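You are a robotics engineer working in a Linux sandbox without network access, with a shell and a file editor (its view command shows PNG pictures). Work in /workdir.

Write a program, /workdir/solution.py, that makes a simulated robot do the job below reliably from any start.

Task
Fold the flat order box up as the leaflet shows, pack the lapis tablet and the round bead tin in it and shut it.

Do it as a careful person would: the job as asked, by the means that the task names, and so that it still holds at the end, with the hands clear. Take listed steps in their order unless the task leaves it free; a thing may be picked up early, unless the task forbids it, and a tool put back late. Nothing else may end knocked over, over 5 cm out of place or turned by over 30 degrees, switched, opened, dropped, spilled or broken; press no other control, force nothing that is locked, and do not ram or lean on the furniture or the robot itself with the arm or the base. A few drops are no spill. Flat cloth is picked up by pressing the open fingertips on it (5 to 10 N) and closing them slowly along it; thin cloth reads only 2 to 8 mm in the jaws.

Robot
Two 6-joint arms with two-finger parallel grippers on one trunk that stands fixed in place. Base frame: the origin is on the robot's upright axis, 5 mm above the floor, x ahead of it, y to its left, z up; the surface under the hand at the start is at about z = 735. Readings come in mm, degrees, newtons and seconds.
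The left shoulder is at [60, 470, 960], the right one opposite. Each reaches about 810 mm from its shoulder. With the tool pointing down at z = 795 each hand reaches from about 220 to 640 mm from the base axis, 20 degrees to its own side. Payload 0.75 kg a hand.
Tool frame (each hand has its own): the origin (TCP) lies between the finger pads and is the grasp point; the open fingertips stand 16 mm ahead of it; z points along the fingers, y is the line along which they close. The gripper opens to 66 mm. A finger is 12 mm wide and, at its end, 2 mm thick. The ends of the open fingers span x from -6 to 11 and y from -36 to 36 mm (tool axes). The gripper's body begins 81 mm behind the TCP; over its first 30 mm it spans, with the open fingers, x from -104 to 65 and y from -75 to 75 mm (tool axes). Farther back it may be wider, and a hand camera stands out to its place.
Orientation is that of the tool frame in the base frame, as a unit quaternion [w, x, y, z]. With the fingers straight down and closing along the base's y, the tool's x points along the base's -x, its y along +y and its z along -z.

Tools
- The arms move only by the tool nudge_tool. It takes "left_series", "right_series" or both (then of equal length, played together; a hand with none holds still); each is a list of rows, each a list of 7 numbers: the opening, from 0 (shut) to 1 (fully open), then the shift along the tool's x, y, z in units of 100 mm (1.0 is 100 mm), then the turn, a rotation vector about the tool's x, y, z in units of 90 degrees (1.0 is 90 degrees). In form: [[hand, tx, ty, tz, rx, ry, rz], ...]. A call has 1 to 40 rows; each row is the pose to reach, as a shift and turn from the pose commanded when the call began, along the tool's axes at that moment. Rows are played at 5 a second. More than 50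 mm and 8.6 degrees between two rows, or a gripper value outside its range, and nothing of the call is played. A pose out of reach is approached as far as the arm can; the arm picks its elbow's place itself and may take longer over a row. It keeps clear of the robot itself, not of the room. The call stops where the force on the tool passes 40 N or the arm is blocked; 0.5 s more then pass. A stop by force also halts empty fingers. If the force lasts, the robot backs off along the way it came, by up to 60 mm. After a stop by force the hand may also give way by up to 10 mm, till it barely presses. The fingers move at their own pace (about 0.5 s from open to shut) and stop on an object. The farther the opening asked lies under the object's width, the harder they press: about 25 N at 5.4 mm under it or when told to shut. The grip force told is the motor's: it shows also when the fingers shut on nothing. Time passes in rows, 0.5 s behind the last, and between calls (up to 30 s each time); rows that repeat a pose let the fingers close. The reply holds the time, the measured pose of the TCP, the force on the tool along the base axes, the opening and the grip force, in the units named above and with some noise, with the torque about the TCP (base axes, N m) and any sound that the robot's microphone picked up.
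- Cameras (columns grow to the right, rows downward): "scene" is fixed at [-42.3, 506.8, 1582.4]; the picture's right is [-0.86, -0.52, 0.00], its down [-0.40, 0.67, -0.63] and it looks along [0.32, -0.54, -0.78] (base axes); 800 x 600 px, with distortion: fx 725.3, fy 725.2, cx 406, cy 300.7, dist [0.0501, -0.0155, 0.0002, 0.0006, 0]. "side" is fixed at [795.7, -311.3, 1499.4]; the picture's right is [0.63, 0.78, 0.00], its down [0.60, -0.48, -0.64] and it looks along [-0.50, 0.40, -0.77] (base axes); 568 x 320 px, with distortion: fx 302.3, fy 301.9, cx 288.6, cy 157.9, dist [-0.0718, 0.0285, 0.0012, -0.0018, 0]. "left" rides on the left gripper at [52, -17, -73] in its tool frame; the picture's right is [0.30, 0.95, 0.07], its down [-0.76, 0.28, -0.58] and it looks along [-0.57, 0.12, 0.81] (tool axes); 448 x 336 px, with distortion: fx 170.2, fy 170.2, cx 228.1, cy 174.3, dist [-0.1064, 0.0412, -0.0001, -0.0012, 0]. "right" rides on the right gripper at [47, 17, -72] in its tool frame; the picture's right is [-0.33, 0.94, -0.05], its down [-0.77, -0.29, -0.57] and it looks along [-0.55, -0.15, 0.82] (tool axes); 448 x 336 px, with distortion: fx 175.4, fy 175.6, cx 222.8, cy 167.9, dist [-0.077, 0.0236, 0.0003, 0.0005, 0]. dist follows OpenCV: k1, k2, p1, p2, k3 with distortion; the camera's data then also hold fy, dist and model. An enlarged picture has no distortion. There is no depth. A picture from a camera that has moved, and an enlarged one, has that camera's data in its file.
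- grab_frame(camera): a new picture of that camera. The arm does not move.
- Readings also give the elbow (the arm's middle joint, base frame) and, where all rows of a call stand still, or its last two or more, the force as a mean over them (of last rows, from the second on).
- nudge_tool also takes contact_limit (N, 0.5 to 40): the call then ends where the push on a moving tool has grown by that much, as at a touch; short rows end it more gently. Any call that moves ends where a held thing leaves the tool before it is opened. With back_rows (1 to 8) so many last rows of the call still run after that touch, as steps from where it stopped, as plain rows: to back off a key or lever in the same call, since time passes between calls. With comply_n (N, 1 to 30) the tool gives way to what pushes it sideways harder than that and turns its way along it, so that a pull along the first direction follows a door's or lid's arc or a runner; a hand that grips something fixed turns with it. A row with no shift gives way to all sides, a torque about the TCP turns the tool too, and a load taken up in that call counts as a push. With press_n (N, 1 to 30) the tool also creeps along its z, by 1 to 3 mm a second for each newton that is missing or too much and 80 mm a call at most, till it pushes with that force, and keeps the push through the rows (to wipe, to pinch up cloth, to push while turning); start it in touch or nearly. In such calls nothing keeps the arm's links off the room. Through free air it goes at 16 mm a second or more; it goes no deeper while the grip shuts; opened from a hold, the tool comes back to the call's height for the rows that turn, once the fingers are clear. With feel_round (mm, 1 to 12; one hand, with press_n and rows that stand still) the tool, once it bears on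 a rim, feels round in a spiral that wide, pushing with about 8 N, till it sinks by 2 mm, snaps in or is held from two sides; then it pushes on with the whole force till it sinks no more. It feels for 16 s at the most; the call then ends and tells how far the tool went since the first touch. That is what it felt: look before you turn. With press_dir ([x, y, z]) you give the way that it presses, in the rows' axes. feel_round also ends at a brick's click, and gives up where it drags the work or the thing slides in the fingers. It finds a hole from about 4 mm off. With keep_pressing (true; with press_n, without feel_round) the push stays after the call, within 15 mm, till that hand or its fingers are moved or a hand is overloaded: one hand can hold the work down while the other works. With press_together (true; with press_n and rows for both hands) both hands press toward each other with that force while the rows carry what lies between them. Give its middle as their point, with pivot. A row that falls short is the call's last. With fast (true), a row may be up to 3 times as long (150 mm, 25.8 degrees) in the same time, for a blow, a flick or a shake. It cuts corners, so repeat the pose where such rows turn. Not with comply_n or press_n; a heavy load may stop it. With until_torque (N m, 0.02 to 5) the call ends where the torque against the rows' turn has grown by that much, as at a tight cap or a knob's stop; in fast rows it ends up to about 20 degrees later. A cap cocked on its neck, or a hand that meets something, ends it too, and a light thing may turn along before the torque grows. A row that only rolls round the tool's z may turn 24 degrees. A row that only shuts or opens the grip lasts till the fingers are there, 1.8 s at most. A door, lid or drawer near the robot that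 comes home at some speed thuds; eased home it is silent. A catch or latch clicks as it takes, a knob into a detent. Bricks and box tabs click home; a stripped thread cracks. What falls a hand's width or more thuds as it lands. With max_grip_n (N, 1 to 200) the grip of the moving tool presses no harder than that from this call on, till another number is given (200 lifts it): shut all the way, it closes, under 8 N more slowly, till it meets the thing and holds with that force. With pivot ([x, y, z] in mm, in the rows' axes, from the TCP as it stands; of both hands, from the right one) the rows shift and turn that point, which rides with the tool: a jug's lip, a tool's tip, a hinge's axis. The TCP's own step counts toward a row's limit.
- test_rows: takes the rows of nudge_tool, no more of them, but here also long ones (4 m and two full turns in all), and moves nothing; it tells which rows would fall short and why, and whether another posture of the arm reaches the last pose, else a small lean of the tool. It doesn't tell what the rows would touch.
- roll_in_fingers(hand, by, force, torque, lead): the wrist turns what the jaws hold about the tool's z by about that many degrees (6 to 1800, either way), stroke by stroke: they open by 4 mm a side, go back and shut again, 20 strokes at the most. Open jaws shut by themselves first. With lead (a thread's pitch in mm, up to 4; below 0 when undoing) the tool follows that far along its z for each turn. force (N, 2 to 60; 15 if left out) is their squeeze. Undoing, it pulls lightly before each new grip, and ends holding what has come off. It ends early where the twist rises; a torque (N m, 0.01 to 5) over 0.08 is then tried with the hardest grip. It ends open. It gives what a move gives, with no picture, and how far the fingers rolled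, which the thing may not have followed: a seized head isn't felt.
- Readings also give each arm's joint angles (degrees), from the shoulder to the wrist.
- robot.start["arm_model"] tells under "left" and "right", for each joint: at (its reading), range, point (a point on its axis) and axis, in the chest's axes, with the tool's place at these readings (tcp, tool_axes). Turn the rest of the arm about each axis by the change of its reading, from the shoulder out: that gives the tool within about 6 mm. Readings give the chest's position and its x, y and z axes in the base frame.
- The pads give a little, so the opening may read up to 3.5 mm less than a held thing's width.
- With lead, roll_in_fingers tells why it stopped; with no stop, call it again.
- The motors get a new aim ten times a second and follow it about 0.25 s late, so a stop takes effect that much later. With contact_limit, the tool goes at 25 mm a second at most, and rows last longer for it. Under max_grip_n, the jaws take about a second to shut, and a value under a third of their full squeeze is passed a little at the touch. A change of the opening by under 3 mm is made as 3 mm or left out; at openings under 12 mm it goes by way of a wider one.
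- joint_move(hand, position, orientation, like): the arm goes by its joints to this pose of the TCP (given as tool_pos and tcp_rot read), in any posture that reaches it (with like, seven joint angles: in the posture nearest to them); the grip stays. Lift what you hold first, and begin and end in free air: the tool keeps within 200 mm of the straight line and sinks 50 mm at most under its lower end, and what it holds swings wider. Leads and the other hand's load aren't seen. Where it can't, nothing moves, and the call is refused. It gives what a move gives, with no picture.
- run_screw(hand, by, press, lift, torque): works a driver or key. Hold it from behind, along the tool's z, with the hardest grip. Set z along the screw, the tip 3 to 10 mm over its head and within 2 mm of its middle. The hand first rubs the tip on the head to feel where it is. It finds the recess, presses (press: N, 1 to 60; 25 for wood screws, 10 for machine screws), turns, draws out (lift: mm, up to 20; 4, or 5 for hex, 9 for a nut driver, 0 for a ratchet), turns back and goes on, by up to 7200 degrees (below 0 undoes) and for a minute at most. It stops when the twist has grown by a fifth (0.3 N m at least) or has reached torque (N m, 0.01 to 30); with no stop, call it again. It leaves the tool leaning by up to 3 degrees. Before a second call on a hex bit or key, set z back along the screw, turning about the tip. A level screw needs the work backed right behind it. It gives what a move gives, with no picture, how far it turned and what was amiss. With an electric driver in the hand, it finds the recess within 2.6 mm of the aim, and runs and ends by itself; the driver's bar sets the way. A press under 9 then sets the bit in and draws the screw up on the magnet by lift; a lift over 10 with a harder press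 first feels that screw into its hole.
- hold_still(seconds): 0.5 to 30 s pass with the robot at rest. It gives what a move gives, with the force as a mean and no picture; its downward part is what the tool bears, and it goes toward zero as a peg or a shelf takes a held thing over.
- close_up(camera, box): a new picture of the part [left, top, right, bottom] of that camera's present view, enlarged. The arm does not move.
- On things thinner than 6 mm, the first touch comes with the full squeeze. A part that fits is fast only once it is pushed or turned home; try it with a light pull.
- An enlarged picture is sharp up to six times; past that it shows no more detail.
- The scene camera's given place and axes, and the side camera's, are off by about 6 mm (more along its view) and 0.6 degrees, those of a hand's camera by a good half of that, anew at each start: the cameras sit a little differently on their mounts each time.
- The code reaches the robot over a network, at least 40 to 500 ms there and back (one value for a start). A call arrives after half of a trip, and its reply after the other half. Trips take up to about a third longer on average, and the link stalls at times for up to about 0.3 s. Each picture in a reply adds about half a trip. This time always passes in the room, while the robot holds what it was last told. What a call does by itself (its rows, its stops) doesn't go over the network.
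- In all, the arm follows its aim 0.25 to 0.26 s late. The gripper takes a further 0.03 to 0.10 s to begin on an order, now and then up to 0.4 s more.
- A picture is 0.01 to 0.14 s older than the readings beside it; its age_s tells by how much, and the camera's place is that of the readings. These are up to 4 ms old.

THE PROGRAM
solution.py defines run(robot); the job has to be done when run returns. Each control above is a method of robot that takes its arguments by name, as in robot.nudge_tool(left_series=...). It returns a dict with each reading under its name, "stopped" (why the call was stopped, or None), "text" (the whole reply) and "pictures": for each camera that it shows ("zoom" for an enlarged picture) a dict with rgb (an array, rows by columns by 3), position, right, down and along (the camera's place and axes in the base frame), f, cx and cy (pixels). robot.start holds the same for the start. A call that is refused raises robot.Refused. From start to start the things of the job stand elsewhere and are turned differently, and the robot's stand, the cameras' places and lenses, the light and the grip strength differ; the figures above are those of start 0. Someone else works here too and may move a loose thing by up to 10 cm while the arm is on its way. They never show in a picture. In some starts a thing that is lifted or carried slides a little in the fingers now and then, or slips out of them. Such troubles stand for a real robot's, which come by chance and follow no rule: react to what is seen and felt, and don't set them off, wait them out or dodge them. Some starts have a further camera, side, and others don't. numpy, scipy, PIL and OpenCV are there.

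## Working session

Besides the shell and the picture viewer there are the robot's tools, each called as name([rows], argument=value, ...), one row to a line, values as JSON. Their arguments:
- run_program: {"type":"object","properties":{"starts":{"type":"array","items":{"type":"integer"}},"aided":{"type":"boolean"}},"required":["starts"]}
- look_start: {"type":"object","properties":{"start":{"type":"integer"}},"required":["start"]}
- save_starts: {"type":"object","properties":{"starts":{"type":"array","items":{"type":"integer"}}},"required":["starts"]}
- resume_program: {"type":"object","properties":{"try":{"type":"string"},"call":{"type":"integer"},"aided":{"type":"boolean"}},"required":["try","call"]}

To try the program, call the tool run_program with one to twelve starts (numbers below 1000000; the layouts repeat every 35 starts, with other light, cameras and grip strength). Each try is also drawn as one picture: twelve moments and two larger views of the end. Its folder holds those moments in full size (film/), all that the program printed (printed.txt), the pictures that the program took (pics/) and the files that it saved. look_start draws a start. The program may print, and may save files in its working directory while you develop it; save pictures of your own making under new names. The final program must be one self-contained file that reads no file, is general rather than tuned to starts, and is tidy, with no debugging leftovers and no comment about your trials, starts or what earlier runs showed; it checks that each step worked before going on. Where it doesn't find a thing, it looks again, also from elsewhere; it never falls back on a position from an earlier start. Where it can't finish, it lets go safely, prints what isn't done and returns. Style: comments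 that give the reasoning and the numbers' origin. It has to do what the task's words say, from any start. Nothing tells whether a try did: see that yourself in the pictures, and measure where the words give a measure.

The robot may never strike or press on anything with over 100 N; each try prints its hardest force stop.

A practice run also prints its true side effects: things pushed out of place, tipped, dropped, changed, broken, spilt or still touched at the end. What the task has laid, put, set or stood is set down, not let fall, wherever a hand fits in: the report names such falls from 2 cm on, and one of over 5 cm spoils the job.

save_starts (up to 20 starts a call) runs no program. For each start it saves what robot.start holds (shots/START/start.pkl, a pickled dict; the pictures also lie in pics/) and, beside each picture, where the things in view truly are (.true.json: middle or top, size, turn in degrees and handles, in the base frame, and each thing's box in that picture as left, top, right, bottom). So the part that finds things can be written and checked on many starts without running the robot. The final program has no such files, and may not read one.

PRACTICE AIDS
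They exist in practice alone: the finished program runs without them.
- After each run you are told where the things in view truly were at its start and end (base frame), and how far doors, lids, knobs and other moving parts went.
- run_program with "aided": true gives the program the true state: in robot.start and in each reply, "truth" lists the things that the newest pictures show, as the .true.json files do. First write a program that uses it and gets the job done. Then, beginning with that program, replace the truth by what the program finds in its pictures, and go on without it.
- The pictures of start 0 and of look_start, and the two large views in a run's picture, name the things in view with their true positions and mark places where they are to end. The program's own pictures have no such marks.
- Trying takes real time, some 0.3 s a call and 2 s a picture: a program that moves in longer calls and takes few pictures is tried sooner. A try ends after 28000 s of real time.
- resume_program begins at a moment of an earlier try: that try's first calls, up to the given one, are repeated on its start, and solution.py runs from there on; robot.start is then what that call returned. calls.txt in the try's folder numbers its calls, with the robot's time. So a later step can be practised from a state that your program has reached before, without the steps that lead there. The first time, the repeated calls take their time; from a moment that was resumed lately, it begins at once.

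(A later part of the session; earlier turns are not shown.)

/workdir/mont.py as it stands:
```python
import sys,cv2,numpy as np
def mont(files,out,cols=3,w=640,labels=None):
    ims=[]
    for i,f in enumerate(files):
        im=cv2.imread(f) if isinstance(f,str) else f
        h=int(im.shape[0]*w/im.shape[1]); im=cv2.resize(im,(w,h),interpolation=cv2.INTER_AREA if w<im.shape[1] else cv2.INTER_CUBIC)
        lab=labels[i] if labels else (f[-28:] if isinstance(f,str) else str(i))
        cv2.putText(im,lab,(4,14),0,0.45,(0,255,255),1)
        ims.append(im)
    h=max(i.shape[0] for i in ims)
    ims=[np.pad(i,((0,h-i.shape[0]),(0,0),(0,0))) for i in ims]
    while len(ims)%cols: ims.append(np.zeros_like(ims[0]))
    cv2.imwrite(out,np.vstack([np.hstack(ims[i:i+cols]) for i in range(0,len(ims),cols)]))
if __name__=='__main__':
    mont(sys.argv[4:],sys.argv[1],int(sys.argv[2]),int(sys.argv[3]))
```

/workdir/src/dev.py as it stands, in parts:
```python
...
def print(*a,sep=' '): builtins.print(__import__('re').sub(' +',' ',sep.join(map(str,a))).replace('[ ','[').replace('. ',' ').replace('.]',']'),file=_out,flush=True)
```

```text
truly, at the end (base frame, mm): flat order box middle [415.0, 89.0, 735.0], turned -174.0 degrees; lapis tablet middle [387.0, 80.0, 745.0], turned 97.0 degrees; flat order box inside top [416.0, 87.0, 736.0], turned -174.0 degrees; round bead tin middle [451.0, 86.0, 745.0], turned 87.0 degrees; flat order box wall top middle [408.0, 162.0, 782.0], turned to 92.3 degrees (shut 90.0, open 0.0); flat order box front wall middle [407.0, 165.0, 759.0], turned to 89.4 degrees (shut 90.0, open 0.0); flat order box inner wall middle [408.0, 158.0, 759.0], turned to 86.9 degrees (shut 90.0, open 0.0); flat order box lid flap middle [408.0, 155.0,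 756.0], turned to 88.2 degrees (shut 90.0, open 0.0); flat order box left front ear middle [460.0, 167.0, 759.0], turned to 89.6 degrees (shut 90.0, open 0.0); flat order box right side middle [334.0, 80.0, 759.0], turned to 89.6 degrees (shut 90.0, open 0.0); flat order box right lid wing middle [338.0, 78.0, 761.0], turned to 87.8 degrees (shut 90.0, open 0.0); flat order box lid middle [416.0, 84.0, 779.0], turned to 92.1 degrees (shut 90.0, open 0.0); flat order box left lid wing middle [493.0, 94.0, 761.0], turned to 87.8 degrees (shut 90.0, open 0.0); flat order box left side middle [497.0, 97.0, 759.0], turned to 89.6 degrees (shut 90.0, open 0.0); flat order box right back ear middle [369.0, 11.0, 759.0], turned to 93.2 degrees (shut 90.0, open 0.0); flat order box back wall middle [424.0, 13.0, 759.0], turned to 90.6 degrees (shut 90.0, open 0.0)
truly, parts that move: flat order box right side turns from 90 (shut) to 0 (open) degrees: -0 at the start, -0 to 141.6 on the way, 89.6 at the end; flat order box right back ear turns from 90 (shut) to 0 (open) degrees: 0 at the start, -14.7 to 172 on the way, 93.2 at the end; flat order box right front ear turns from 90 (shut) to 0 (open) degrees: -0 at the start, -14.7 to 164.1 on the way, 89.6 at the end; flat order box back wall turns from 90 (shut) to 0 (open) degrees: -0 at the start, -1.1 to 90.7 on the way, 90.6 at the end; flat order box inner wall turns from 90 (shut) to 0 (open) degrees: 0 at the start, 0 to 109.8 on the way, 86.9 at the end; flat order box wall top turns from 90 (shut) to 0 (open) degrees: -0 at the start, -0 to 97.4 on the way, 92.3 at the end; flat order box front wall turns from 90 (shut) to 0 (open) degrees: -0 at the start, -0 to 90.6 on the way, 89.4 at the end; flat order box right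 lid wing turns from 90 (shut) to 0 (open) degrees: 0 at the start, 0 to 103.5 on the way, 87.8 at the end
The box is folded, packed and shut.

start 23044: the program ran to its end; ended at 897 s after 671 calls; force stops 0; side effects: none; picture: runs/098_start23044/film.png
truly, at the start (base frame, mm): flat order box middle [473.0, -55.0, 750.0], turned -159.0 degrees; lapis tablet middle [364.0, 221.0, 756.0], turned 82.0 degrees; flat order box inside top [473.0, -56.0, 751.0], turned -159.0 degrees; round bead tin middle [405.0, 351.0, 758.0], turned 166.0 degrees; flat order box right front ear middle [337.0, 3.0, 750.0], turned to -0.0 degrees (shut 90.0, open 0.0); flat order box right side middle [374.0, -93.0, 750.0], turned to -0.0 degrees (shut 90.0, open 0.0); flat order box right back ear middle [410.0, -186.0, 750.0], turned to 0.0 degrees (shut 90.0, open 0.0); flat order box front wall middle [436.0, 39.0, 750.0], turned to -0.0 degrees (shut 90.0, open 0.0); flat order box inner wall middle [417.0, 90.0, 750.0], turned to 0.0 degrees (shut 90.0, open 0.0); flat order box wall top middle [426.0, 65.0, 750.0], turned to -0.0 degrees (shut 90.0, open 0.0); flat order box back wall middle [509.0, -149.0, 750.0], turned to -0.0 degrees (shut 90.0, open 0.0); flat order box right lid wing middle [455.0, -275.0, 750.0], turned to 0.0 degrees (shut 90.0, open 0.0); flat order box left front ear middle [534.0, 79.0, 750.0], turned to -0.0 degrees (shut 90.0, open 0.0); flat order box left side middle [571.0, -17.0, 750.0], turned to -0.0 degrees (shut 90.0, open 0.0); flat order box lid middle [543.0, -238.0, 750.0], turned to 0.0 degrees (shut 90.0, open 0.0)
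truly, at the end (base frame, mm): flat order box middle [368.0, 86.0, 750.0], turned -171.0 degrees; lapis tablet middle [340.0, 81.0, 759.0], turned 97.0 degrees; flat order box inside top [369.0, 85.0, 751.0], turned -171.0 degrees; round bead tin middle [406.0, 88.0, 761.0], turned 175.0 degrees; flat order box wall top middle [356.0, 159.0, 798.0], turned to 92.7 degrees (shut 90.0, open 0.0); flat order box front wall middle [356.0, 162.0, 774.0], turned to 89.4 degrees (shut 90.0, open 0.0); flat order box inner wall middle [357.0, 155.0, 774.0], turned to 86.4 degrees (shut 90.0, open 0.0); flat order box right front ear middle [305.0, 150.0, 774.0], turned to 89.6 degrees (shut 90.0, open 0.0); flat order box lid flap middle [357.0, 152.0, 772.0], turned to 88.4 degrees (shut 90.0, open 0.0); flat order box left front ear middle [408.0, 167.0, 774.0], turned to 89.6 degrees (shut 90.0, open 0.0); flat order box lid middle [369.0, 82.0, 795.0], turned to 92.1 degrees (shut 90.0, open 0.0); flat order box right side middle [288.0, 73.0, 774.0], turned to 89.6 degrees (shut 90.0, open 0.0); flat order box right lid wing middle [292.0, 71.0, 776.0], turned to 87.8 degrees (shut 90.0, open 0.0); flat order box left lid wing middle [445.0, 97.0, 776.0], turned to 87.8 degrees (shut 90.0, open 0.0); flat order box left side middle [449.0, 100.0, 774.0], turned to 89.6 degrees (shut 90.0, open 0.0); flat order box right back ear middle [326.0, 7.0, 774.0], turned to 93.3 degrees (shut 90.0, open 0.0)
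truly, parts that move: flat order box right front ear turns from 90 (shut) to 0 (open) degrees: -0 at the start, -11.2 to 164.3 on the way, 89.6 at the end; flat order box right side turns from 90 (shut) to 0 (open) degrees: -0 at the start, -0 to 139.9 on the way, 89.6 at the end; flat order box right back ear turns from 90 (shut) to 0 (open) degrees: 0 at the start, -11.2 to 167.1 on the way, 93.3 at the end; flat order box front wall turns from 90 (shut) to 0 (open) degrees: -0 at the start, -0 to 90.5 on the way, 89.4 at the end; flat order box inner wall turns from 90 (shut) to 0 (open) degrees: 0 at the start, 0 to 108.4 on the way, 86.4 at the end; flat order box wall top turns from 90 (shut) to 0 (open) degrees: -0 at the start, -0 to 96.9 on the way, 92.7 at the end; flat order box back wall turns from 90 (shut) to 0 (open) degrees: -0 at the start, -1.3 to 90.6 on the way, 90.6 at the end; flat order box right lid wing turns from 90 (shut) to 0 (open) degrees: 0 at the start, 0 to 102.5 on the way, 87.8 at the end
The box is folded, packed and shut.

start 24026: the program ran to its end; ended at 946 s after 699 calls; force stops 0; side effects: none; picture: runs/098_start24026/film.png
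truly, at the start (base frame, mm): flat order box middle [427.0, -49.0, 750.0], turned 161.0 degrees; lapis tablet middle [497.0, 169.0, 757.0], turned -121.0 degrees; flat order box inside top [426.0, -51.0, 752.0], turned 161.0 degrees; round bead tin middle [468.0, 249.0, 758.0], turned -21.0 degrees; flat order box right front ear middle [361.0, 82.0, 750.0], turned to -0.0 degrees (shut 90.0, open 0.0); flat order box inner wall middle [478.0, 97.0, 750.0], turned to -0.0 degrees (shut 90.0, open 0.0); flat order box wall top middle [469.0, 72.0, 750.0], turned to -0.0 degrees (shut 90.0, open 0.0); flat order box front wall middle [460.0, 46.0, 750.0], turned to -0.0 degrees (shut 90.0, open 0.0); flat order box right side middle [327.0, -14.0, 750.0], turned to -0.0 degrees (shut 90.0, open 0.0); flat order box right back ear middle [294.0, -109.0, 750.0], turned to 0.0 degrees (shut 90.0, open 0.0); flat order box left front ear middle [560.0, 12.0, 750.0], turned to -0.0 degrees (shut 90.0, open 0.0); flat order box right lid wing middle [270.0, -206.0, 750.0], turned to 0.0 degrees (shut 90.0, open 0.0); flat order box back wall middle [393.0, -144.0, 750.0], turned to -0.0 degrees (shut 90.0, open 0.0); flat order box lid middle [361.0, -234.0, 750.0], turned to -0.0 degrees (shut 90.0, open 0.0); flat order box left side middle [526.0, -84.0, 750.0], turned to -0.0 degrees (shut 90.0, open 0.0); flat order box left back ear middle [493.0, -179.0, 750.0], turned to 0.0 degrees (shut 90.0, open 0.0)
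truly, at the end (base frame, mm): flat order box middle [374.0, 82.0, 750.0], turned -171.0 degrees; lapis tablet middle [349.0, 76.0, 760.0], turned -81.0 degrees; flat order box inside top [374.0, 81.0, 752.0], turned -171.0 degrees; round bead tin middle [412.0, 82.0, 761.0], turned -13.0 degrees; flat order box wall top middle [363.0, 155.0, 798.0], turned to 92.5 degrees (shut 90.0, open 0.0); flat order box front wall middle [363.0, 158.0, 774.0], turned to 89.4 degrees (shut 90.0, open 0.0); flat order box inner wall middle [364.0, 151.0, 774.0], turned to 86.6 degrees (shut 90.0, open 0.0); flat order box lid flap middle [364.0, 147.0, 772.0], turned to 90.6 degrees (shut 90.0, open 0.0); flat order box lid middle [375.0, 78.0, 795.0], turned to 92.0 degrees (shut 90.0, open 0.0); flat order box right side middle [293.0, 70.0, 774.0], turned to 89.7 degrees (shut 90.0, open 0.0); flat order box right lid wing middle [298.0, 68.0, 776.0], turned to 87.8 degrees (shut 90.0, open 0.0); flat order box left lid wing middle [451.0, 92.0, 776.0], turned to 87.8 degrees (shut 90.0, open 0.0); flat order box left side middle [455.0, 95.0, 774.0], turned to 89.6 degrees (shut 90.0, open 0.0); flat order box right back ear middle [331.0, 4.0, 774.0], turned to 94.9 degrees (shut 90.0, open 0.0); flat order box back wall middle [386.0, 7.0, 774.0], turned to 90.6 degrees (shut 90.0, open 0.0); flat order box left back ear middle [439.0, 20.0, 774.0], turned to 93.3 degrees (shut 90.0, open 0.0)
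truly, parts that move: flat order box right front ear turns from 90 (shut) to 0 (open) degrees: -0 at the start, -16.8 to 167.1 on the way, 89.6 at the end; flat order box inner wall turns from 90 (shut) to 0 (open) degrees: -0 at the start, -0 to 109.8 on the way, 86.6 at the end; flat order box wall top turns from 90 (shut) to 0 (open) degrees: -0 at the start, -0 to 97.8 on the way, 92.5 at the end; flat order box front wall turns from 90 (shut) to 0 (open) degrees: -0 at the start, -0 to 90.6 on the way, 89.4 at the end; flat order box right side turns from 90 (shut) to 0 (open) degrees: -0 at the start, -0 to 142.1 on the way, 89.7 at the end; flat order box right back ear turns from 90 (shut) to 0 (open) degrees: 0 at the start, -16.8 to 172 on the way, 94.9 at the end; flat order box left front ear turns from 90 (shut) to 0 (open) degrees: -0 at the start, -20.5 to 166.2 on the way, 89.6 at the end; flat order box right lid wing turns from 90 (shut) to 0 (open) degrees: 0 at the start, 0 to 104.2 on the way, 87.8 at the end
The box is folded, packed and shut.

start 25033: the program ran to its end; ended at 1263 s after 853 calls; force stops 0; side effects: none; picture: runs/098_start25033/film.png
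truly, at the start (base frame, mm): flat order box middle [305.0, -256.0, 740.0], turned 176.0 degrees; lapis tablet middle [366.0, 41.0, 747.0], turned -147.0 degrees; flat order box inside top [305.0, -258.0, 742.0], turned 176.0 degrees; round bead tin middle [520.0, 28.0, 748.0], turned 175.0 degrees; flat order box inner wall middle [315.0, -101.0, 740.0], turned to 0.0 degrees (shut 90.0, open 0.0); order box leaflet middle [531.0, -321.0, 872.0], turned -97.0 degrees; flat order box wall top middle [314.0, -128.0, 740.0], turned to -0.0 degrees (shut 90.0, open 0.0); flat order box left lid wing middle [387.0, -462.0, 740.0], turned to 0.0 degrees (shut 90.0, open 0.0); flat order box front wall middle [312.0, -156.0, 740.0], turned to -0.0 degrees (shut 90.0, open 0.0); flat order box left back ear middle [403.0, -363.0, 740.0], turned to 0.0 degrees (shut 90.0, open 0.0); flat order box lid middle [292.0, -452.0, 740.0], turned to 0.0 degrees (shut 90.0, open 0.0); flat order box left front ear middle [417.0, -161.0, 740.0], turned to -0.0 degrees (shut 90.0, open 0.0); flat order box back wall middle [298.0, -357.0, 740.0], turned to -0.0 degrees (shut 90.0, open 0.0); flat order box lid flap middle [285.0, -543.0, 740.0], turned to 0.0 degrees (shut 90.0, open 0.0); flat order box right front ear middle [207.0, -147.0, 740.0], turned to -0.0 degrees (shut 90.0, open 0.0); flat order box right lid wing middle [196.0, -449.0, 740.0], turned to 0.0 degrees (shut 90.0, open 0.0)
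truly, at the end (base frame, mm): flat order box middle [334.0, 87.0, 740.0], turned 170.0 degrees; lapis tablet middle [306.0, 89.0, 750.0], turned -99.0 degrees; flat order box inside top [334.0, 85.0, 742.0], turned 170.0 degrees; round bead tin middle [370.0, 75.0, 751.0], turned 15.0 degrees; flat order box wall top middle [347.0, 160.0, 788.0], turned to 93.0 degrees (shut 90.0, open 0.0); order box leaflet middle [531.0, -321.0, 872.0], turned -97.0 degrees; flat order box front wall middle [347.0, 163.0, 765.0], turned to 89.4 degrees (shut 90.0, open 0.0); flat order box inner wall middle [346.0, 156.0, 764.0], turned to 86.2 degrees (shut 90.0, open 0.0); flat order box lid flap middle [346.0, 153.0, 762.0], turned to 88.3 degrees (shut 90.0, open 0.0); flat order box left front ear middle [398.0, 151.0, 765.0], turned to 89.6 degrees (shut 90.0, open 0.0); flat order box lid middle [334.0, 83.0, 785.0], turned to 92.0 degrees (shut 90.0, open 0.0); flat order box right side middle [254.0, 101.0, 765.0], turned to 89.7 degrees (shut 90.0, open 0.0); flat order box right lid wing middle [258.0, 98.0, 767.0], turned to 87.8 degrees (shut 90.0, open 0.0); flat order box left lid wing middle [411.0, 72.0, 767.0], turned to 87.8 degrees (shut 90.0, open 0.0); flat order box left side middle [415.0, 73.0, 765.0], turned to 89.7 degrees (shut 90.0, open 0.0); flat order box right back ear middle [269.0, 26.0, 765.0], turned to 94.9 degrees (shut 90.0, open 0.0)
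truly, parts that move: flat order box inner wall turns from 90 (shut) to 0 (open) degrees: 0 at the start, 0 to 108.3 on the way, 86.2 at the end; flat order box wall top turns from 90 (shut) to 0 (open) degrees: -0 at the start, -0.1 to 96.3 on the way, 93 at the end; flat order box left lid wing turns from 90 (shut) to 0 (open) degrees: 0 at the start, 0 to 110 on the way, 87.8 at the end; flat order box front wall turns from 90 (shut) to 0 (open) degrees: -0 at the start, -0 to 90.5 on the way, 89.4 at the end; flat order box left back ear turns from 90 (shut) to 0 (open) degrees: 0 at the start, -14.9 to 172 on the way, 94.3 at the end; flat order box lid turns from 90 (shut) to 0 (open) degrees: 0 at the start, -3.2 to 92 on the way, 92 at the end; flat order box left front ear turns from 90 (shut) to 0 (open) degrees: -0 at the start, -14.9 to 163.8 on the way, 89.6 at the end; flat order box back wall turns from 90 (shut) to 0 (open) degrees: -0 at the start, -1.1 to 90.7 on the way, 90.7 at the end
The box is folded, packed and shut.

start 26007: the program ran to its end; ended at 920 s after 678 calls; force stops 0; side effects: none; picture: runs/098_start26007/film.png
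truly, at the start (base frame, mm): flat order box middle [454.0, 14.0, 742.0], turned -178.0 degrees; lapis tablet middle [308.0, 241.0, 749.0], turned -86.0 degrees; flat order box inside top [454.0, 12.0, 743.0], turned -178.0 degrees; round bead tin middle [436.0, 270.0, 749.0], turned -162.0 degrees; flat order box right back ear middle [352.0, -89.0, 742.0], turned to 0.0 degrees (shut 90.0, open 0.0); flat order box right side middle [348.0, 11.0, 742.0], turned to -0.0 degrees (shut 90.0, open 0.0); flat order box back wall middle [457.0, -87.0, 742.0], turned to -0.0 degrees (shut 90.0, open 0.0); flat order box right lid wing middle [365.0, -188.0, 742.0], turned to 0.0 degrees (shut 90.0, open 0.0); flat order box right front ear middle [345.0, 113.0, 742.0], turned to -0.0 degrees (shut 90.0, open 0.0); flat order box lid middle [460.0, -182.0, 742.0], turned to 0.0 degrees (shut 90.0, open 0.0); flat order box front wall middle [451.0, 115.0, 742.0], turned to -0.0 degrees (shut 90.0, open 0.0); flat order box wall top middle [450.0, 142.0, 742.0], turned to -0.0 degrees (shut 90.0, open 0.0); flat order box left back ear middle [562.0, -83.0, 742.0], turned to 0.0 degrees (shut 90.0, open 0.0); flat order box left side middle [560.0, 17.0, 742.0], turned to -0.0 degrees (shut 90.0, open 0.0); flat order box inner wall middle [449.0, 169.0, 742.0], turned to 0.0 degrees (shut 90.0, open 0.0); flat order box left lid wing middle [555.0, -182.0, 742.0], turned to 0.0 degrees (shut 90.0, open 0.0)
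truly, at the end (base frame, mm): flat order box middle [364.0, 77.0, 742.0], turned -170.0 degrees; lapis tablet middle [337.0, 70.0, 752.0], turned -81.0 degrees; flat order box inside top [365.0, 76.0, 743.0], turned -170.0 degrees; round bead tin middle [403.0, 79.0, 752.0], turned -152.0 degrees; flat order box wall top middle [352.0, 150.0, 790.0], turned to 93.6 degrees (shut 90.0, open 0.0); flat order box front wall middle [351.0, 153.0, 766.0], turned to 89.4 degrees (shut 90.0, open 0.0); flat order box inner wall middle [353.0, 146.0, 766.0], turned to 85.5 degrees (shut 90.0, open 0.0); flat order box left front ear middle [404.0, 159.0, 766.0], turned to 89.6 degrees (shut 90.0, open 0.0); flat order box right front ear middle [300.0, 141.0, 766.0], turned to 89.6 degrees (shut 90.0, open 0.0); flat order box lid flap middle [353.0, 143.0, 764.0], turned to 88.3 degrees (shut 90.0, open 0.0); flat order box lid middle [365.0, 73.0, 787.0], turned to 92.1 degrees (shut 90.0, open 0.0); flat order box left side middle [445.0, 91.0, 766.0], turned to 89.6 degrees (shut 90.0, open 0.0); flat order box left lid wing middle [441.0, 88.0, 768.0], turned to 87.8 degrees (shut 90.0, open 0.0); flat order box right lid wing middle [288.0, 62.0, 768.0], turned to 87.8 degrees (shut 90.0, open 0.0); flat order box right side middle [284.0, 64.0, 766.0], turned to 89.7 degrees (shut 90.0, open 0.0); flat order box right back ear middle [322.0, -1.0, 766.0], turned to 95.8 degrees (shut 90.0, open 0.0)
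truly, parts that move: flat order box right back ear turns from 90 (shut) to 0 (open) degrees: 0 at the start, -13.8 to 172 on the way, 95.8 at the end; flat order box right side turns from 90 (shut) to 0 (open) degrees: -0 at the start, -0 to 141.1 on the way, 89.7 at the end; flat order box back wall turns from 90 (shut) to 0 (open) degrees: -0 at the start, -1 to 90.7 on the way, 90.6 at the end; flat order box right lid wing turns from 90 (shut) to 0 (open) degrees: 0 at the start, 0 to 107.4 on the way, 87.8 at the end; flat order box right front ear turns from 90 (shut) to 0 (open) degrees: -0 at the start, -13.9 to 165 on the way, 89.6 at the end; flat order box lid turns from 90 (shut) to 0 (open) degrees: 0 at the start, -3.2 to 92.1 on the way, 92.1 at the end; flat order box front wall turns from 90 (shut) to 0 (open) degrees: -0 at the start, -0 to 90.7 on the way, 89.4 at the end; flat order box wall top turns from 90 (shut) to 0 (open) degrees: -0 at the start, -0 to 97.7 on the way, 93.6 at the end
The box is folded, packed and shut.

start 27030: the program ran to its end; ended at 1060 s after 628 calls; force stops 0; side effects: none; picture: runs/098_start27030/film.png
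truly, at the start (base frame, mm): flat order box middle [336.0, -86.0, 742.0], turned 166.0 degrees; lapis tablet middle [511.0, 225.0, 748.0], turned -22.0 degrees; flat order box inside top [335.0, -88.0, 743.0], turned 166.0 degrees; round bead tin middle [343.0, 163.0, 749.0], turned -117.0 degrees; flat order box inner wall middle [373.0, 65.0, 742.0], turned to 0.0 degrees (shut 90.0, open 0.0); flat order box back wall middle [312.0, -184.0, 742.0], turned to -0.0 degrees (shut 90.0, open 0.0); flat order box wall top middle [366.0, 38.0, 742.0], turned to -0.0 degrees (shut 90.0, open 0.0); flat order box left back ear middle [414.0, -208.0, 742.0], turned to 0.0 degrees (shut 90.0, open 0.0); flat order box left side middle [439.0, -111.0, 742.0], turned to -0.0 degrees (shut 90.0, open 0.0); flat order box right back ear middle [210.0, -158.0, 742.0], turned to 0.0 degrees (shut 90.0, open 0.0); flat order box right side middle [233.0, -61.0, 742.0], turned to -0.0 degrees (shut 90.0, open 0.0); flat order box front wall middle [360.0, 12.0, 742.0], turned to -0.0 degrees (shut 90.0, open 0.0); flat order box lid middle [289.0, -277.0, 742.0], turned to 0.0 degrees (shut 90.0, open 0.0); flat order box right front ear middle [258.0, 39.0, 742.0], turned to -0.0 degrees (shut 90.0, open 0.0); flat order box left lid wing middle [381.0, -302.0, 742.0], turned to 0.0 degrees (shut 90.0, open 0.0); flat order box right lid wing middle [196.0, -257.0, 742.0], turned to 0.0 degrees (shut 90.0, open 0.0)
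truly, at the end (base frame, mm): flat order box middle [367.0, 81.0, 742.0], turned -169.0 degrees; lapis tablet middle [341.0, 70.0, 751.0], turned 102.0 degrees; flat order box inside top [368.0, 80.0, 743.0], turned -169.0 degrees; round bead tin middle [404.0, 83.0, 752.0], turned -107.0 degrees; flat order box wall top middle [353.0, 153.0, 790.0], turned to 92.5 degrees (shut 90.0, open 0.0); flat order box front wall middle [353.0, 157.0, 766.0], turned to 89.4 degrees (shut 90.0, open 0.0); flat order box inner wall middle [354.0, 150.0, 766.0], turned to 86.7 degrees (shut 90.0, open 0.0); flat order box left front ear middle [405.0, 163.0, 766.0], turned to 89.6 degrees (shut 90.0, open 0.0); flat order box right front ear middle [302.0, 143.0, 766.0], turned to 89.6 degrees (shut 90.0, open 0.0); flat order box lid flap middle [355.0, 146.0, 764.0], turned to 88.3 degrees (shut 90.0, open 0.0); flat order box lid middle [368.0, 77.0, 786.0], turned to 92.0 degrees (shut 90.0, open 0.0); flat order box left lid wing middle [444.0, 94.0, 768.0], turned to 87.8 degrees (shut 90.0, open 0.0); flat order box left side middle [448.0, 97.0, 766.0], turned to 89.6 degrees (shut 90.0, open 0.0); flat order box right lid wing middle [291.0, 64.0, 768.0], turned to 87.8 degrees (shut 90.0, open 0.0); flat order box right side middle [287.0, 66.0, 766.0], turned to 89.7 degrees (shut 90.0, open 0.0); flat order box right back ear middle [327.0, 1.0, 766.0], turned to 94.3 degrees (shut 90.0, open 0.0)
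truly, parts that move: flat order box inner wall turns from 90 (shut) to 0 (open) degrees: 0 at the start, 0 to 113.4 on the way, 86.7 at the end; flat order box back wall turns from 90 (shut) to 0 (open) degrees: -0 at the start, -1.2 to 90.7 on the way, 90.6 at the end; flat order box wall top turns from 90 (shut) to 0 (open) degrees: -0 at the start, -0 to 96.3 on the way, 92.5 at the end; flat order box left back ear turns from 90 (shut) to 0 (open) degrees: 0 at the start, -22.2 to 172 on the way, 93.4 at the end; flat order box left side turns from 90 (shut) to 0 (open) degrees: -0 at the start, -0 to 144.1 on the way, 89.6 at the end; flat order box right back ear turns from 90 (shut) to 0 (open) degrees: 0 at the start, -16.8 to 166.5 on the way, 94.3 at the end; flat order box right side turns from 90 (shut) to 0 (open) degrees: -0 at the start, -0 to 142.1 on the way, 89.7 at the end; flat order box front wall turns from 90 (shut) to 0 (open) degrees: -0 at the start, -0 to 90.6 on the way, 89.4 at the end
The box is folded, packed and shut.

start 28054: the program ran to its end; ended at 983 s after 623 calls; force stops 0; side effects: none; picture: runs/098_start28054/film.png
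truly, at the start (base frame, mm): flat order box middle [390.0, -166.0, 732.0], turned -177.0 degrees; lapis tablet middle [496.0, 14.0, 740.0], turned 144.0 degrees; flat order box inside top [390.0, -168.0, 734.0], turned -177.0 degrees; round bead tin middle [283.0, 76.0, 740.0], turned -143.0 degrees; flat order box back wall middle [396.0, -267.0, 732.0], turned to -0.0 degrees (shut 90.0, open 0.0); flat order box right side middle [284.0, -172.0, 732.0], turned to -0.0 degrees (shut 90.0, open 0.0); flat order box inner wall middle [381.0, -11.0, 732.0], turned to 0.0 degrees (shut 90.0, open 0.0); flat order box right back ear middle [291.0, -272.0, 732.0], turned to 0.0 degrees (shut 90.0, open 0.0); flat order box wall top middle [382.0, -38.0, 732.0], turned to -0.0 degrees (shut 90.0, open 0.0); flat order box front wall middle [384.0, -65.0, 732.0], turned to -0.0 degrees (shut 90.0, open 0.0); flat order box left side middle [495.0, -160.0, 732.0], turned to -0.0 degrees (shut 90.0, open 0.0); flat order box right front ear middle [278.0, -70.0, 732.0], turned to -0.0 degrees (shut 90.0, open 0.0); flat order box left back ear middle [501.0, -260.0, 732.0], turned to 0.0 degrees (shut 90.0, open 0.0); flat order box lid middle [402.0, -362.0, 732.0], turned to 0.0 degrees (shut 90.0, open 0.0); flat order box right lid wing middle [307.0, -371.0, 732.0], turned to 0.0 degrees (shut 90.0, open 0.0); flat order box left front ear middle [489.0, -57.0, 732.0], turned to -0.0 degrees (shut 90.0, open 0.0)
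truly, at the end (base frame, mm): flat order box middle [344.0, 91.0, 732.0], turned -169.0 degrees; lapis tablet middle [317.0, 80.0, 743.0], turned -80.0 degrees; flat order box inside top [345.0, 90.0, 734.0], turned -169.0 degrees; round bead tin middle [381.0, 92.0, 743.0], turned -131.0 degrees; flat order box wall top middle [330.0, 163.0, 780.0], turned to 92.1 degrees (shut 90.0, open 0.0); flat order box front wall middle [330.0, 167.0, 756.0], turned to 89.4 degrees (shut 90.0, open 0.0); flat order box inner wall middle [331.0, 160.0, 756.0], turned to 87.0 degrees (shut 90.0, open 0.0); flat order box left front ear middle [382.0, 173.0, 757.0], turned to 89.6 degrees (shut 90.0, open 0.0); flat order box lid flap middle [331.0, 157.0, 758.0], turned to 89.8 degrees (shut 90.0, open 0.0); flat order box right front ear middle [279.0, 153.0, 757.0], turned to 89.6 degrees (shut 90.0, open 0.0); flat order box lid middle [345.0, 87.0, 779.0], turned to 90.5 degrees (shut 90.0, open 0.0); flat order box left lid wing middle [421.0, 104.0, 761.0], turned to 87.7 degrees (shut 90.0, open 0.0); flat order box left side middle [424.0, 107.0, 756.0], turned to 89.4 degrees (shut 90.0, open 0.0); flat order box right lid wing middle [268.0, 75.0, 761.0], turned to 87.7 degrees (shut 90.0, open 0.0); flat order box right side middle [264.0, 76.0, 756.0], turned to 89.4 degrees (shut 90.0, open 0.0); flat order box left back ear middle [412.0, 31.0, 757.0], turned to 92.8 degrees (shut 90.0, open 0.0)
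truly, parts that move: flat order box back wall turns from 90 (shut) to 0 (open) degrees: -0 at the start, -1.1 to 90.6 on the way, 90.6 at the end; flat order box right side turns from 90 (shut) to 0 (open) degrees: -0 at the start, -0 to 139.9 on the way, 89.4 at the end; flat order box inner wall turns from 90 (shut) to 0 (open) degrees: 0 at the start, 0 to 110 on the way, 87 at the end; flat order box right back ear turns from 90 (shut) to 0 (open) degrees: 0 at the start, -11.3 to 171.9 on the way, 92.4 at the end; flat order box wall top turns from 90 (shut) to 0 (open) degrees: -0 at the start, -0.1 to 97.4 on the way, 92.1 at the end; flat order box front wall turns from 90 (shut) to 0 (open) degrees: -0 at the start, -0 to 90.6 on the way, 89.4 at the end; flat order box left side turns from 90 (shut) to 0 (open) degrees: -0 at the start, -0 to 139.6 on the way, 89.4 at the end; flat order box right front ear turns from 90 (shut) to 0 (open) degrees: -0 at the start, -11.3 to 164.8 on the way, 89.6 at the end
The box is folded, packed and shut.

start 29038: the program ran to its end; ended at 978 s after 643 calls; force stops 0; side effects: none; picture: runs/098_start29038/film.png
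truly, at the start (base frame, mm): flat order box middle [401.0, -142.0, 747.0], turned 163.0 degrees; lapis tablet middle [406.0, 233.0, 754.0], turned -161.0 degrees; flat order box inside top [400.0, -144.0, 748.0], turned 163.0 degrees; round bead tin middle [300.0, 158.0, 754.0], turned 167.0 degrees; flat order box back wall middle [371.0, -238.0, 747.0], turned to -0.0 degrees (shut 90.0, open 0.0); flat order box left back ear middle [471.0, -269.0, 747.0], turned to 0.0 degrees (shut 90.0, open 0.0); flat order box lid middle [342.0, -329.0, 747.0], turned to -0.0 degrees (shut 90.0, open 0.0); flat order box left side middle [501.0, -174.0, 747.0], turned to -0.0 degrees (shut 90.0, open 0.0); flat order box right back ear middle [270.0, -206.0, 747.0], turned to 0.0 degrees (shut 90.0, open 0.0); flat order box left lid wing middle [432.0, -361.0, 747.0], turned to 0.0 degrees (shut 90.0, open 0.0); flat order box right side middle [300.0, -111.0, 747.0], turned to -0.0 degrees (shut 90.0, open 0.0); flat order box right lid wing middle [250.0, -304.0, 747.0], turned to 0.0 degrees (shut 90.0, open 0.0); flat order box front wall middle [431.0, -46.0, 747.0], turned to -0.0 degrees (shut 90.0, open 0.0); flat order box left front ear middle [532.0, -76.0, 747.0], turned to -0.0 degrees (shut 90.0, open 0.0); flat order box lid flap middle [315.0, -416.0, 747.0], turned to 0.0 degrees (shut 90.0, open 0.0); flat order box wall top middle [439.0, -20.0, 747.0], turned to -0.0 degrees (shut 90.0, open 0.0)
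truly, at the end (base frame, mm): flat order box middle [354.0, 86.0, 747.0], turned -171.0 degrees; lapis tablet middle [326.0, 75.0, 757.0], turned -81.0 degrees; round bead tin middle [389.0, 87.0, 757.0], turned 176.0 degrees; flat order box wall top middle [343.0, 158.0, 795.0], turned to 93.7 degrees (shut 90.0, open 0.0); flat order box front wall middle [342.0, 162.0, 771.0], turned to 89.4 degrees (shut 90.0, open 0.0); flat order box inner wall middle [344.0, 154.0, 771.0], turned to 85.5 degrees (shut 90.0, open 0.0); flat order box left front ear middle [395.0, 166.0, 771.0], turned to 89.6 degrees (shut 90.0, open 0.0); flat order box right front ear middle [291.0, 150.0, 771.0], turned to 89.6 degrees (shut 90.0, open 0.0); flat order box lid flap middle [344.0, 151.0, 769.0], turned to 88.3 degrees (shut 90.0, open 0.0); flat order box lid middle [355.0, 81.0, 791.0], turned to 92.0 degrees (shut 90.0, open 0.0); flat order box left lid wing middle [431.0, 95.0, 773.0], turned to 87.8 degrees (shut 90.0, open 0.0); flat order box left side middle [435.0, 98.0, 771.0], turned to 89.6 degrees (shut 90.0, open 0.0); flat order box right lid wing middle [278.0, 71.0, 773.0], turned to 87.8 degrees (shut 90.0, open 0.0); flat order box right side middle [273.0, 73.0, 771.0], turned to 89.7 degrees (shut 90.0, open 0.0); flat order box right back ear middle [311.0, 7.0, 771.0], turned to 94.8 degrees (shut 90.0, open 0.0); flat order box left back ear middle [419.0, 23.0, 771.0], turned to 93.6 degrees (shut 90.0, open 0.0)
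truly, parts that move: flat order box back wall turns from 90 (shut) to 0 (open) degrees: -0 at the start, -1.1 to 90.6 on the way, 90.6 at the end; flat order box left back ear turns from 90 (shut) to 0 (open) degrees: 0 at the start, -11.6 to 167.1 on the way, 93.6 at the end; flat order box lid turns from 90 (shut) to 0 (open) degrees: -0 at the start, -3.2 to 92 on the way, 92 at the end; flat order box left side turns from 90 (shut) to 0 (open) degrees: -0 at the start, -0 to 140.1 on the way, 89.6 at the end; flat order box right back ear turns from 90 (shut) to 0 (open) degrees: 0 at the start, -7.6 to 170.7 on the way, 94.8 at the end; flat order box left lid wing turns from 90 (shut) to 0 (open) degrees: 0 at the start, 0 to 109.3 on the way, 87.8 at the end; flat order box right side turns from 90 (shut) to 0 (open) degrees: -0 at the start, -0 to 138.2 on the way, 89.7 at the end; flat order box right lid wing turns from 90 (shut) to 0 (open) degrees: 0 at the start, 0 to 103.3 on the way, 87.8 at the end
The box is folded, packed and shut.

start 30042: the program ran to its end; ended at 996 s after 637 calls; force stops 0; side effects: none; picture: runs/098_start30042/film.png
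truly, at the start (base frame, mm): flat order box middle [334.0, -12.0, 748.0], turned 151.0 degrees; lapis tablet middle [346.0, 226.0, 755.0], turned 130.0 degrees; flat order box inside top [333.0, -14.0, 749.0], turned 151.0 degrees; round bead tin middle [454.0, 250.0, 755.0], turned 27.0 degrees; flat order box back wall middle [284.0, -100.0, 748.0], turned to -0.0 degrees (shut 90.0, open 0.0); flat order box right back ear middle [192.0, -48.0, 748.0], turned to 0.0 degrees (shut 90.0, open 0.0); flat order box right side middle [242.0, 40.0, 748.0], turned to 0.0 degrees (shut 90.0, open 0.0); flat order box inner wall middle [410.0, 123.0, 748.0], turned to 0.0 degrees (shut 90.0, open 0.0); flat order box left back ear middle [376.0, -152.0, 748.0], turned to 0.0 degrees (shut 90.0, open 0.0); flat order box left side middle [426.0, -64.0, 748.0], turned to -0.0 degrees (shut 90.0, open 0.0); flat order box lid middle [237.0, -183.0, 748.0], turned to 0.0 degrees (shut 90.0, open 0.0); flat order box front wall middle [383.0, 75.0, 748.0], turned to -0.0 degrees (shut 90.0, open 0.0); flat order box right front ear middle [292.0, 129.0, 748.0], turned to -0.0 degrees (shut 90.0, open 0.0); flat order box wall top middle [397.0, 99.0, 748.0], turned to -0.0 degrees (shut 90.0, open 0.0); flat order box right lid wing middle [152.0, -139.0, 748.0], turned to 0.0 degrees (shut 90.0, open 0.0); flat order box left lid wing middle [318.0, -233.0, 748.0], turned to 0.0 degrees (shut 90.0, open 0.0)
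truly, at the end (base frame, mm): flat order box middle [365.0, 83.0, 748.0], turned -169.0 degrees; lapis tablet middle [341.0, 72.0, 758.0], turned 101.0 degrees; flat order box inside top [366.0, 82.0, 749.0], turned -169.0 degrees; round bead tin middle [403.0, 86.0, 758.0], turned 37.0 degrees; flat order box wall top middle [352.0, 156.0, 796.0], turned to 92.7 degrees (shut 90.0, open 0.0); flat order box front wall middle [351.0, 159.0, 772.0], turned to 89.4 degrees (shut 90.0, open 0.0); flat order box inner wall middle [353.0, 152.0, 772.0], turned to 86.5 degrees (shut 90.0, open 0.0); flat order box left front ear middle [403.0, 165.0, 772.0], turned to 89.6 degrees (shut 90.0, open 0.0); flat order box right front ear middle [300.0, 146.0, 772.0], turned to 89.6 degrees (shut 90.0, open 0.0); flat order box lid flap middle [353.0, 149.0, 770.0], turned to 88.3 degrees (shut 90.0, open 0.0); flat order box lid middle [366.0, 79.0, 792.0], turned to 92.1 degrees (shut 90.0, open 0.0); flat order box left lid wing middle [442.0, 95.0, 774.0], turned to 87.8 degrees (shut 90.0, open 0.0); flat order box left side middle [446.0, 98.0, 772.0], turned to 89.6 degrees (shut 90.0, open 0.0); flat order box right lid wing middle [289.0, 67.0, 774.0], turned to 87.8 degrees (shut 90.0, open 0.0); flat order box right side middle [285.0, 68.0, 772.0], turned to 89.9 degrees (shut 90.0, open 0.0); flat order box left back ear middle [432.0, 23.0, 772.0], turned to 92.8 degrees (shut 90.0, open 0.0)
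truly, parts that move: flat order box back wall turns from 90 (shut) to 0 (open) degrees: -0 at the start, -1.4 to 90.6 on the way, 90.6 at the end; flat order box right back ear turns from 90 (shut) to 0 (open) degrees: 0 at the start, -19.1 to 172 on the way, 96 at the end; flat order box right side turns from 90 (shut) to 0 (open) degrees: 0 at the start, 0 to 142.9 on the way, 89.9 at the end; flat order box inner wall turns from 90 (shut) to 0 (open) degrees: 0 at the start, 0 to 109.6 on the way, 86.5 at the end; flat order box left back ear turns from 90 (shut) to 0 (open) degrees: 0 at the start, -20.1 to 172 on the way, 92.8 at the end; flat order box left side turns from 90 (shut) to 0 (open) degrees: -0 at the start, -0 to 143.3 on the way, 89.6 at the end; flat order box lid turns from 90 (shut) to 0 (open) degrees: 0 at the start, -3.2 to 92.1 on the way, 92.1 at the end; flat order box front wall turns from 90 (shut) to 0 (open) degrees: -0 at the start, -0 to 90.5 on the way, 89.4 at the end
The box is folded, packed and shut.

start 31030: the program ran to its end; ended at 997 s after 678 calls; force stops 0; side effects: none; picture: runs/098_start31030/film.png
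truly, at the start (base frame, mm): flat order box middle [403.0, -224.0, 733.0], turned -171.0 degrees; lapis tablet middle [509.0, 36.0, 740.0], turned -33.0 degrees; flat order box inside top [403.0, -226.0, 734.0], turned -171.0 degrees; round bead tin middle [397.0, 24.0, 740.0], turned -175.0 degrees; flat order box right back ear middle [314.0, -339.0, 733.0], turned to 0.0 degrees (shut 90.0, open 0.0); flat order box back wall middle [418.0, -324.0, 733.0], turned to -0.0 degrees (shut 90.0, open 0.0); flat order box right side middle [298.0, -240.0, 733.0], turned to -0.0 degrees (shut 90.0, open 0.0); flat order box right lid wing middle [339.0, -436.0, 733.0], turned to 0.0 degrees (shut 90.0, open 0.0); flat order box lid middle [433.0, -418.0, 733.0], turned to 0.0 degrees (shut 90.0, open 0.0); flat order box right front ear middle [283.0, -139.0, 733.0], turned to -0.0 degrees (shut 90.0, open 0.0); flat order box front wall middle [388.0, -125.0, 733.0], turned to -0.0 degrees (shut 90.0, open 0.0); flat order box left back ear middle [522.0, -307.0, 733.0], turned to 0.0 degrees (shut 90.0, open 0.0); flat order box left side middle [507.0, -208.0, 733.0], turned to -0.0 degrees (shut 90.0, open 0.0); flat order box wall top middle [384.0, -98.0, 733.0], turned to -0.0 degrees (shut 90.0, open 0.0); flat order box inner wall middle [379.0, -71.0, 733.0], turned to 0.0 degrees (shut 90.0, open 0.0); flat order box left lid wing middle [527.0, -407.0, 733.0], turned to 0.0 degrees (shut 90.0, open 0.0)
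truly, at the end (base frame, mm): flat order box middle [363.0, 95.0, 733.0], turned -171.0 degrees; flat order box inside top [363.0, 93.0, 734.0], turned -171.0 degrees; round bead tin middle [400.0, 94.0, 743.0], turned 14.0 degrees; flat order box wall top middle [351.0, 167.0, 780.0], turned to 92.3 degrees (shut 90.0, open 0.0); flat order box front wall middle [350.0, 170.0, 757.0], turned to 89.4 degrees (shut 90.0, open 0.0); flat order box inner wall middle [352.0, 163.0, 757.0], turned to 86.8 degrees (shut 90.0, open 0.0); flat order box right front ear middle [299.0, 159.0, 757.0], turned to 89.6 degrees (shut 90.0, open 0.0); flat order box lid flap middle [352.0, 160.0, 754.0], turned to 88.0 degrees (shut 90.0, open 0.0); flat order box left front ear middle [403.0, 176.0, 757.0], turned to 89.6 degrees (shut 90.0, open 0.0); flat order box lid middle [364.0, 90.0, 777.0], turned to 92.2 degrees (shut 90.0, open 0.0); flat order box right side middle [282.0, 81.0, 757.0], turned to 89.6 degrees (shut 90.0, open 0.0); flat order box right lid wing middle [287.0, 80.0, 759.0], turned to 87.8 degrees (shut 90.0, open 0.0); flat order box left lid wing middle [440.0, 105.0, 759.0], turned to 87.8 degrees (shut 90.0, open 0.0); flat order box left side middle [443.0, 108.0, 757.0], turned to 89.7 degrees (shut 90.0, open 0.0); flat order box right back ear middle [321.0, 15.0, 757.0], turned to 92.6 degrees (shut 90.0, open 0.0); flat order box back wall middle [375.0, 19.0, 757.0], turned to 90.4 degrees (shut 90.0, open 0.0)
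truly, parts that move: flat order box right back ear turns from 90 (shut) to 0 (open) degrees: 0 at the start, -11.7 to 172 on the way, 92.6 at the end; flat order box back wall turns from 90 (shut) to 0 (open) degrees: -0 at the start, -1.3 to 90.7 on the way, 90.4 at the end; flat order box right side turns from 90 (shut) to 0 (open) degrees: -0 at the start, -0 to 140.1 on the way, 89.6 at the end; flat order box right lid wing turns from 90 (shut) to 0 (open) degrees: 0 at the start, 0 to 104.9 on the way, 87.8 at the end; flat order box lid turns from 90 (shut) to 0 (open) degrees: 0 at the start, -3.2 to 92.2 on the way, 92.2 at the end; flat order box right front ear turns from 90 (shut) to 0 (open) degrees: -0 at the start, -11.7 to 165.6 on the way, 89.6 at the end; flat order box front wall turns from 90 (shut) to 0 (open) degrees: -0 at the start, -0 to 90.5 on the way, 89.4 at the end; flat order box left back ear turns from 90 (shut) to 0 (open) degrees: 0 at the start, -11.7 to 172 on the way, 94.3 at the end
The box is folded, packed and shut.
```

```bash
cd /workdir && cp solution.py old/solution_run98.py && cp -r src old/src_run98 && cmp solution.py runs/098_start31030/solution.py && echo same; python3 mont.py tmp/m.jpg 4 380 runs/098_*/film/11_*; ls runs/098_start31030/film; ls runs/098_start31030/pics | grep png | tail -50 | tr '\n' ' '; echo; sed -n '1,3p;60,66p' runs/098_start31030/calls.txt | cut -c1-220; grep -ci "left the tool\|thud\|stopped" runs/098_*/calls.txt
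```

```text
same
00_0s.png
01_37s.png
02_77s.png
03_121s.png
04_171s.png
05_242s.png
06_310s.png
07_430s.png
08_591s.png
09_728s.png
10_853s.png
11_997s.png
612_zoom.png 613_zoom.png 614_zoom.png 616_zoom.png 617_zoom.png 618_zoom.png 630_left.png 631_zoom.png 632_zoom.png 638_zoom.png 639_zoom.png 640_zoom.png 641_zoom.png 642_zoom.png 644_zoom.png 645_zoom.png 646_zoom.png 654_left.png 655_zoom.png 656_zoom.png 662_zoom.png 663_zoom.png 664_zoom.png 665_left.png 666_zoom.png 667_zoom.png 668_zoom.png 669_zoom.png 670_zoom.png 671_zoom.png 672_zoom.png 673_zoom.png 679_left.png 680_zoom.png 681_zoom.png 686_zoom.png 687_zoom.png 688_zoom.png 703_left.png 704_right.png 705_zoom.png 706_zoom.png 710_left.png 711_right.png 712_zoom.png 713_zoom.png 727_left.png 728_zoom.png 729_zoom.png 730_zoom.png 
1 1.2 s joint_move
2 2.3 s joint_move
3 7.0 s nudge_tool
60 122.8 s nudge_tool
61 123.7 s nudge_tool
62 124.5 s nudge_tool
63 125.8 s nudge_tool
64 127.5 s nudge_tool
65 128.5 s nudge_tool
66 129.8 s nudge_tool
runs/098_start20048/calls.txt:0
runs/098_start21052/calls.txt:0
runs/098_start22021/calls.txt:0
runs/098_start23044/calls.txt:0
runs/098_start24026/calls.txt:0
runs/098_start25033/calls.txt:0
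runs/098_start26007/calls.txt:0
runs/098_start27030/calls.txt:0
runs/098_start28054/calls.txt:0
runs/098_start29038/calls.txt:0
runs/098_start30042/calls.txt:0
runs/098_start31030/calls.txt:0
```

View /workdir/tmp/m.jpg

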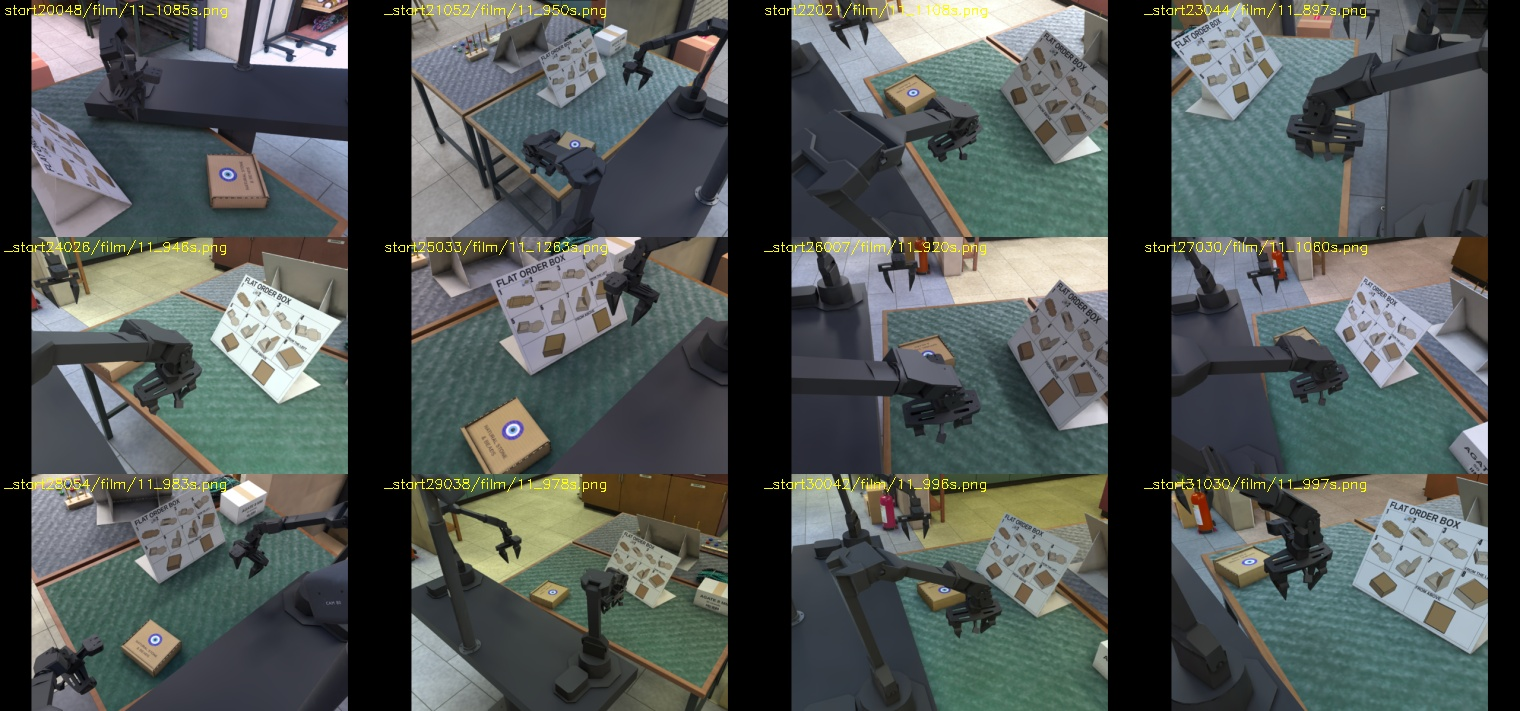

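```bash
cd /workdir && python3 mont.py tmp/m.jpg 4 330 runs/098_start31030/pics/{668_zoom,671_zoom,679_left,727_left}.png; grep -n "s nudge\|s joint" runs/098_start21052/calls.txt | sed -n '60,130p' | awk '{printf "%s:%s ",$1,$2}' | cut -c1-100; echo; python3 - <<'P'
import re
L=[l.split() for l in open('/workdir/runs/098_start21052/calls.txt')]
print([(l[0],l[1]) for a,l in zip(L,L[1:]) if float(l[1])-float(a[1])>9 and int(l[0])<280])
P
ls runs/098_start21052/pics | grep png | sed -n '60,125p' | tr '\n' ' '; grep -nE "open\(|pickle|truth|start [0-9]|trial|TODO|debug" solution.py
```

```text
106:106:140.5 107:107:141.3 108:108:142.1 109:109:146.9 110:110:148.1 111:111:149.8 112:112:150.7 11

[('41', '68.8')]
155_left.png 158_left.png 160_left.png 162_left.png 164_left.png 168_right.png 170_right.png 172_right.png 174_right.png 177_zoom.png 178_zoom.png 180_left.png 181_zoom.png 182_zoom.png 191_right.png 192_zoom.png 193_zoom.png 207_right.png 208_zoom.png 209_zoom.png 210_right.png 211_zoom.png 212_zoom.png 217_zoom.png 218_zoom.png 219_zoom.png 220_zoom.png 221_zoom.png 222_zoom.png 223_zoom.png 224_zoom.png 226_left.png 227_zoom.png 228_zoom.png 234_right.png 235_zoom.png 236_zoom.png 249_right.png 250_zoom.png 251_zoom.png 252_right.png 253_zoom.png 255_zoom.png 261_left.png 262_zoom.png 263_zoom.png 268_right.png 269_zoom.png 270_zoom.png 283_right.png 284_zoom.png 285_zoom.png 286_right.png 287_zoom.png 288_zoom.png 295_left.png 296_zoom.png 297_zoom.png 306_right.png 307_zoom.png 308_zoom.png 315_right.png 316_zoom.png 317_zoom.png 318_zoom.png 319_zoom.png 
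```

View /workdir/tmp/m.jpg

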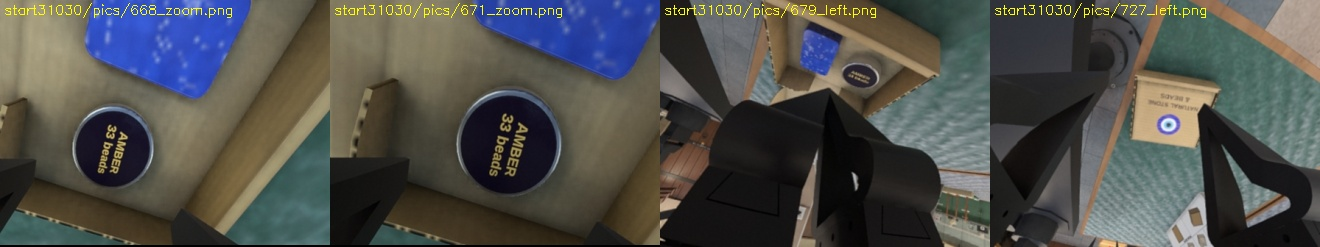

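```bash
cd /workdir && python3 mont.py tmp/m.jpg 4 330 runs/098_start21052/pics/{207_right,208_zoom,249_right,250_zoom}.png
```

```text
(no output)
```

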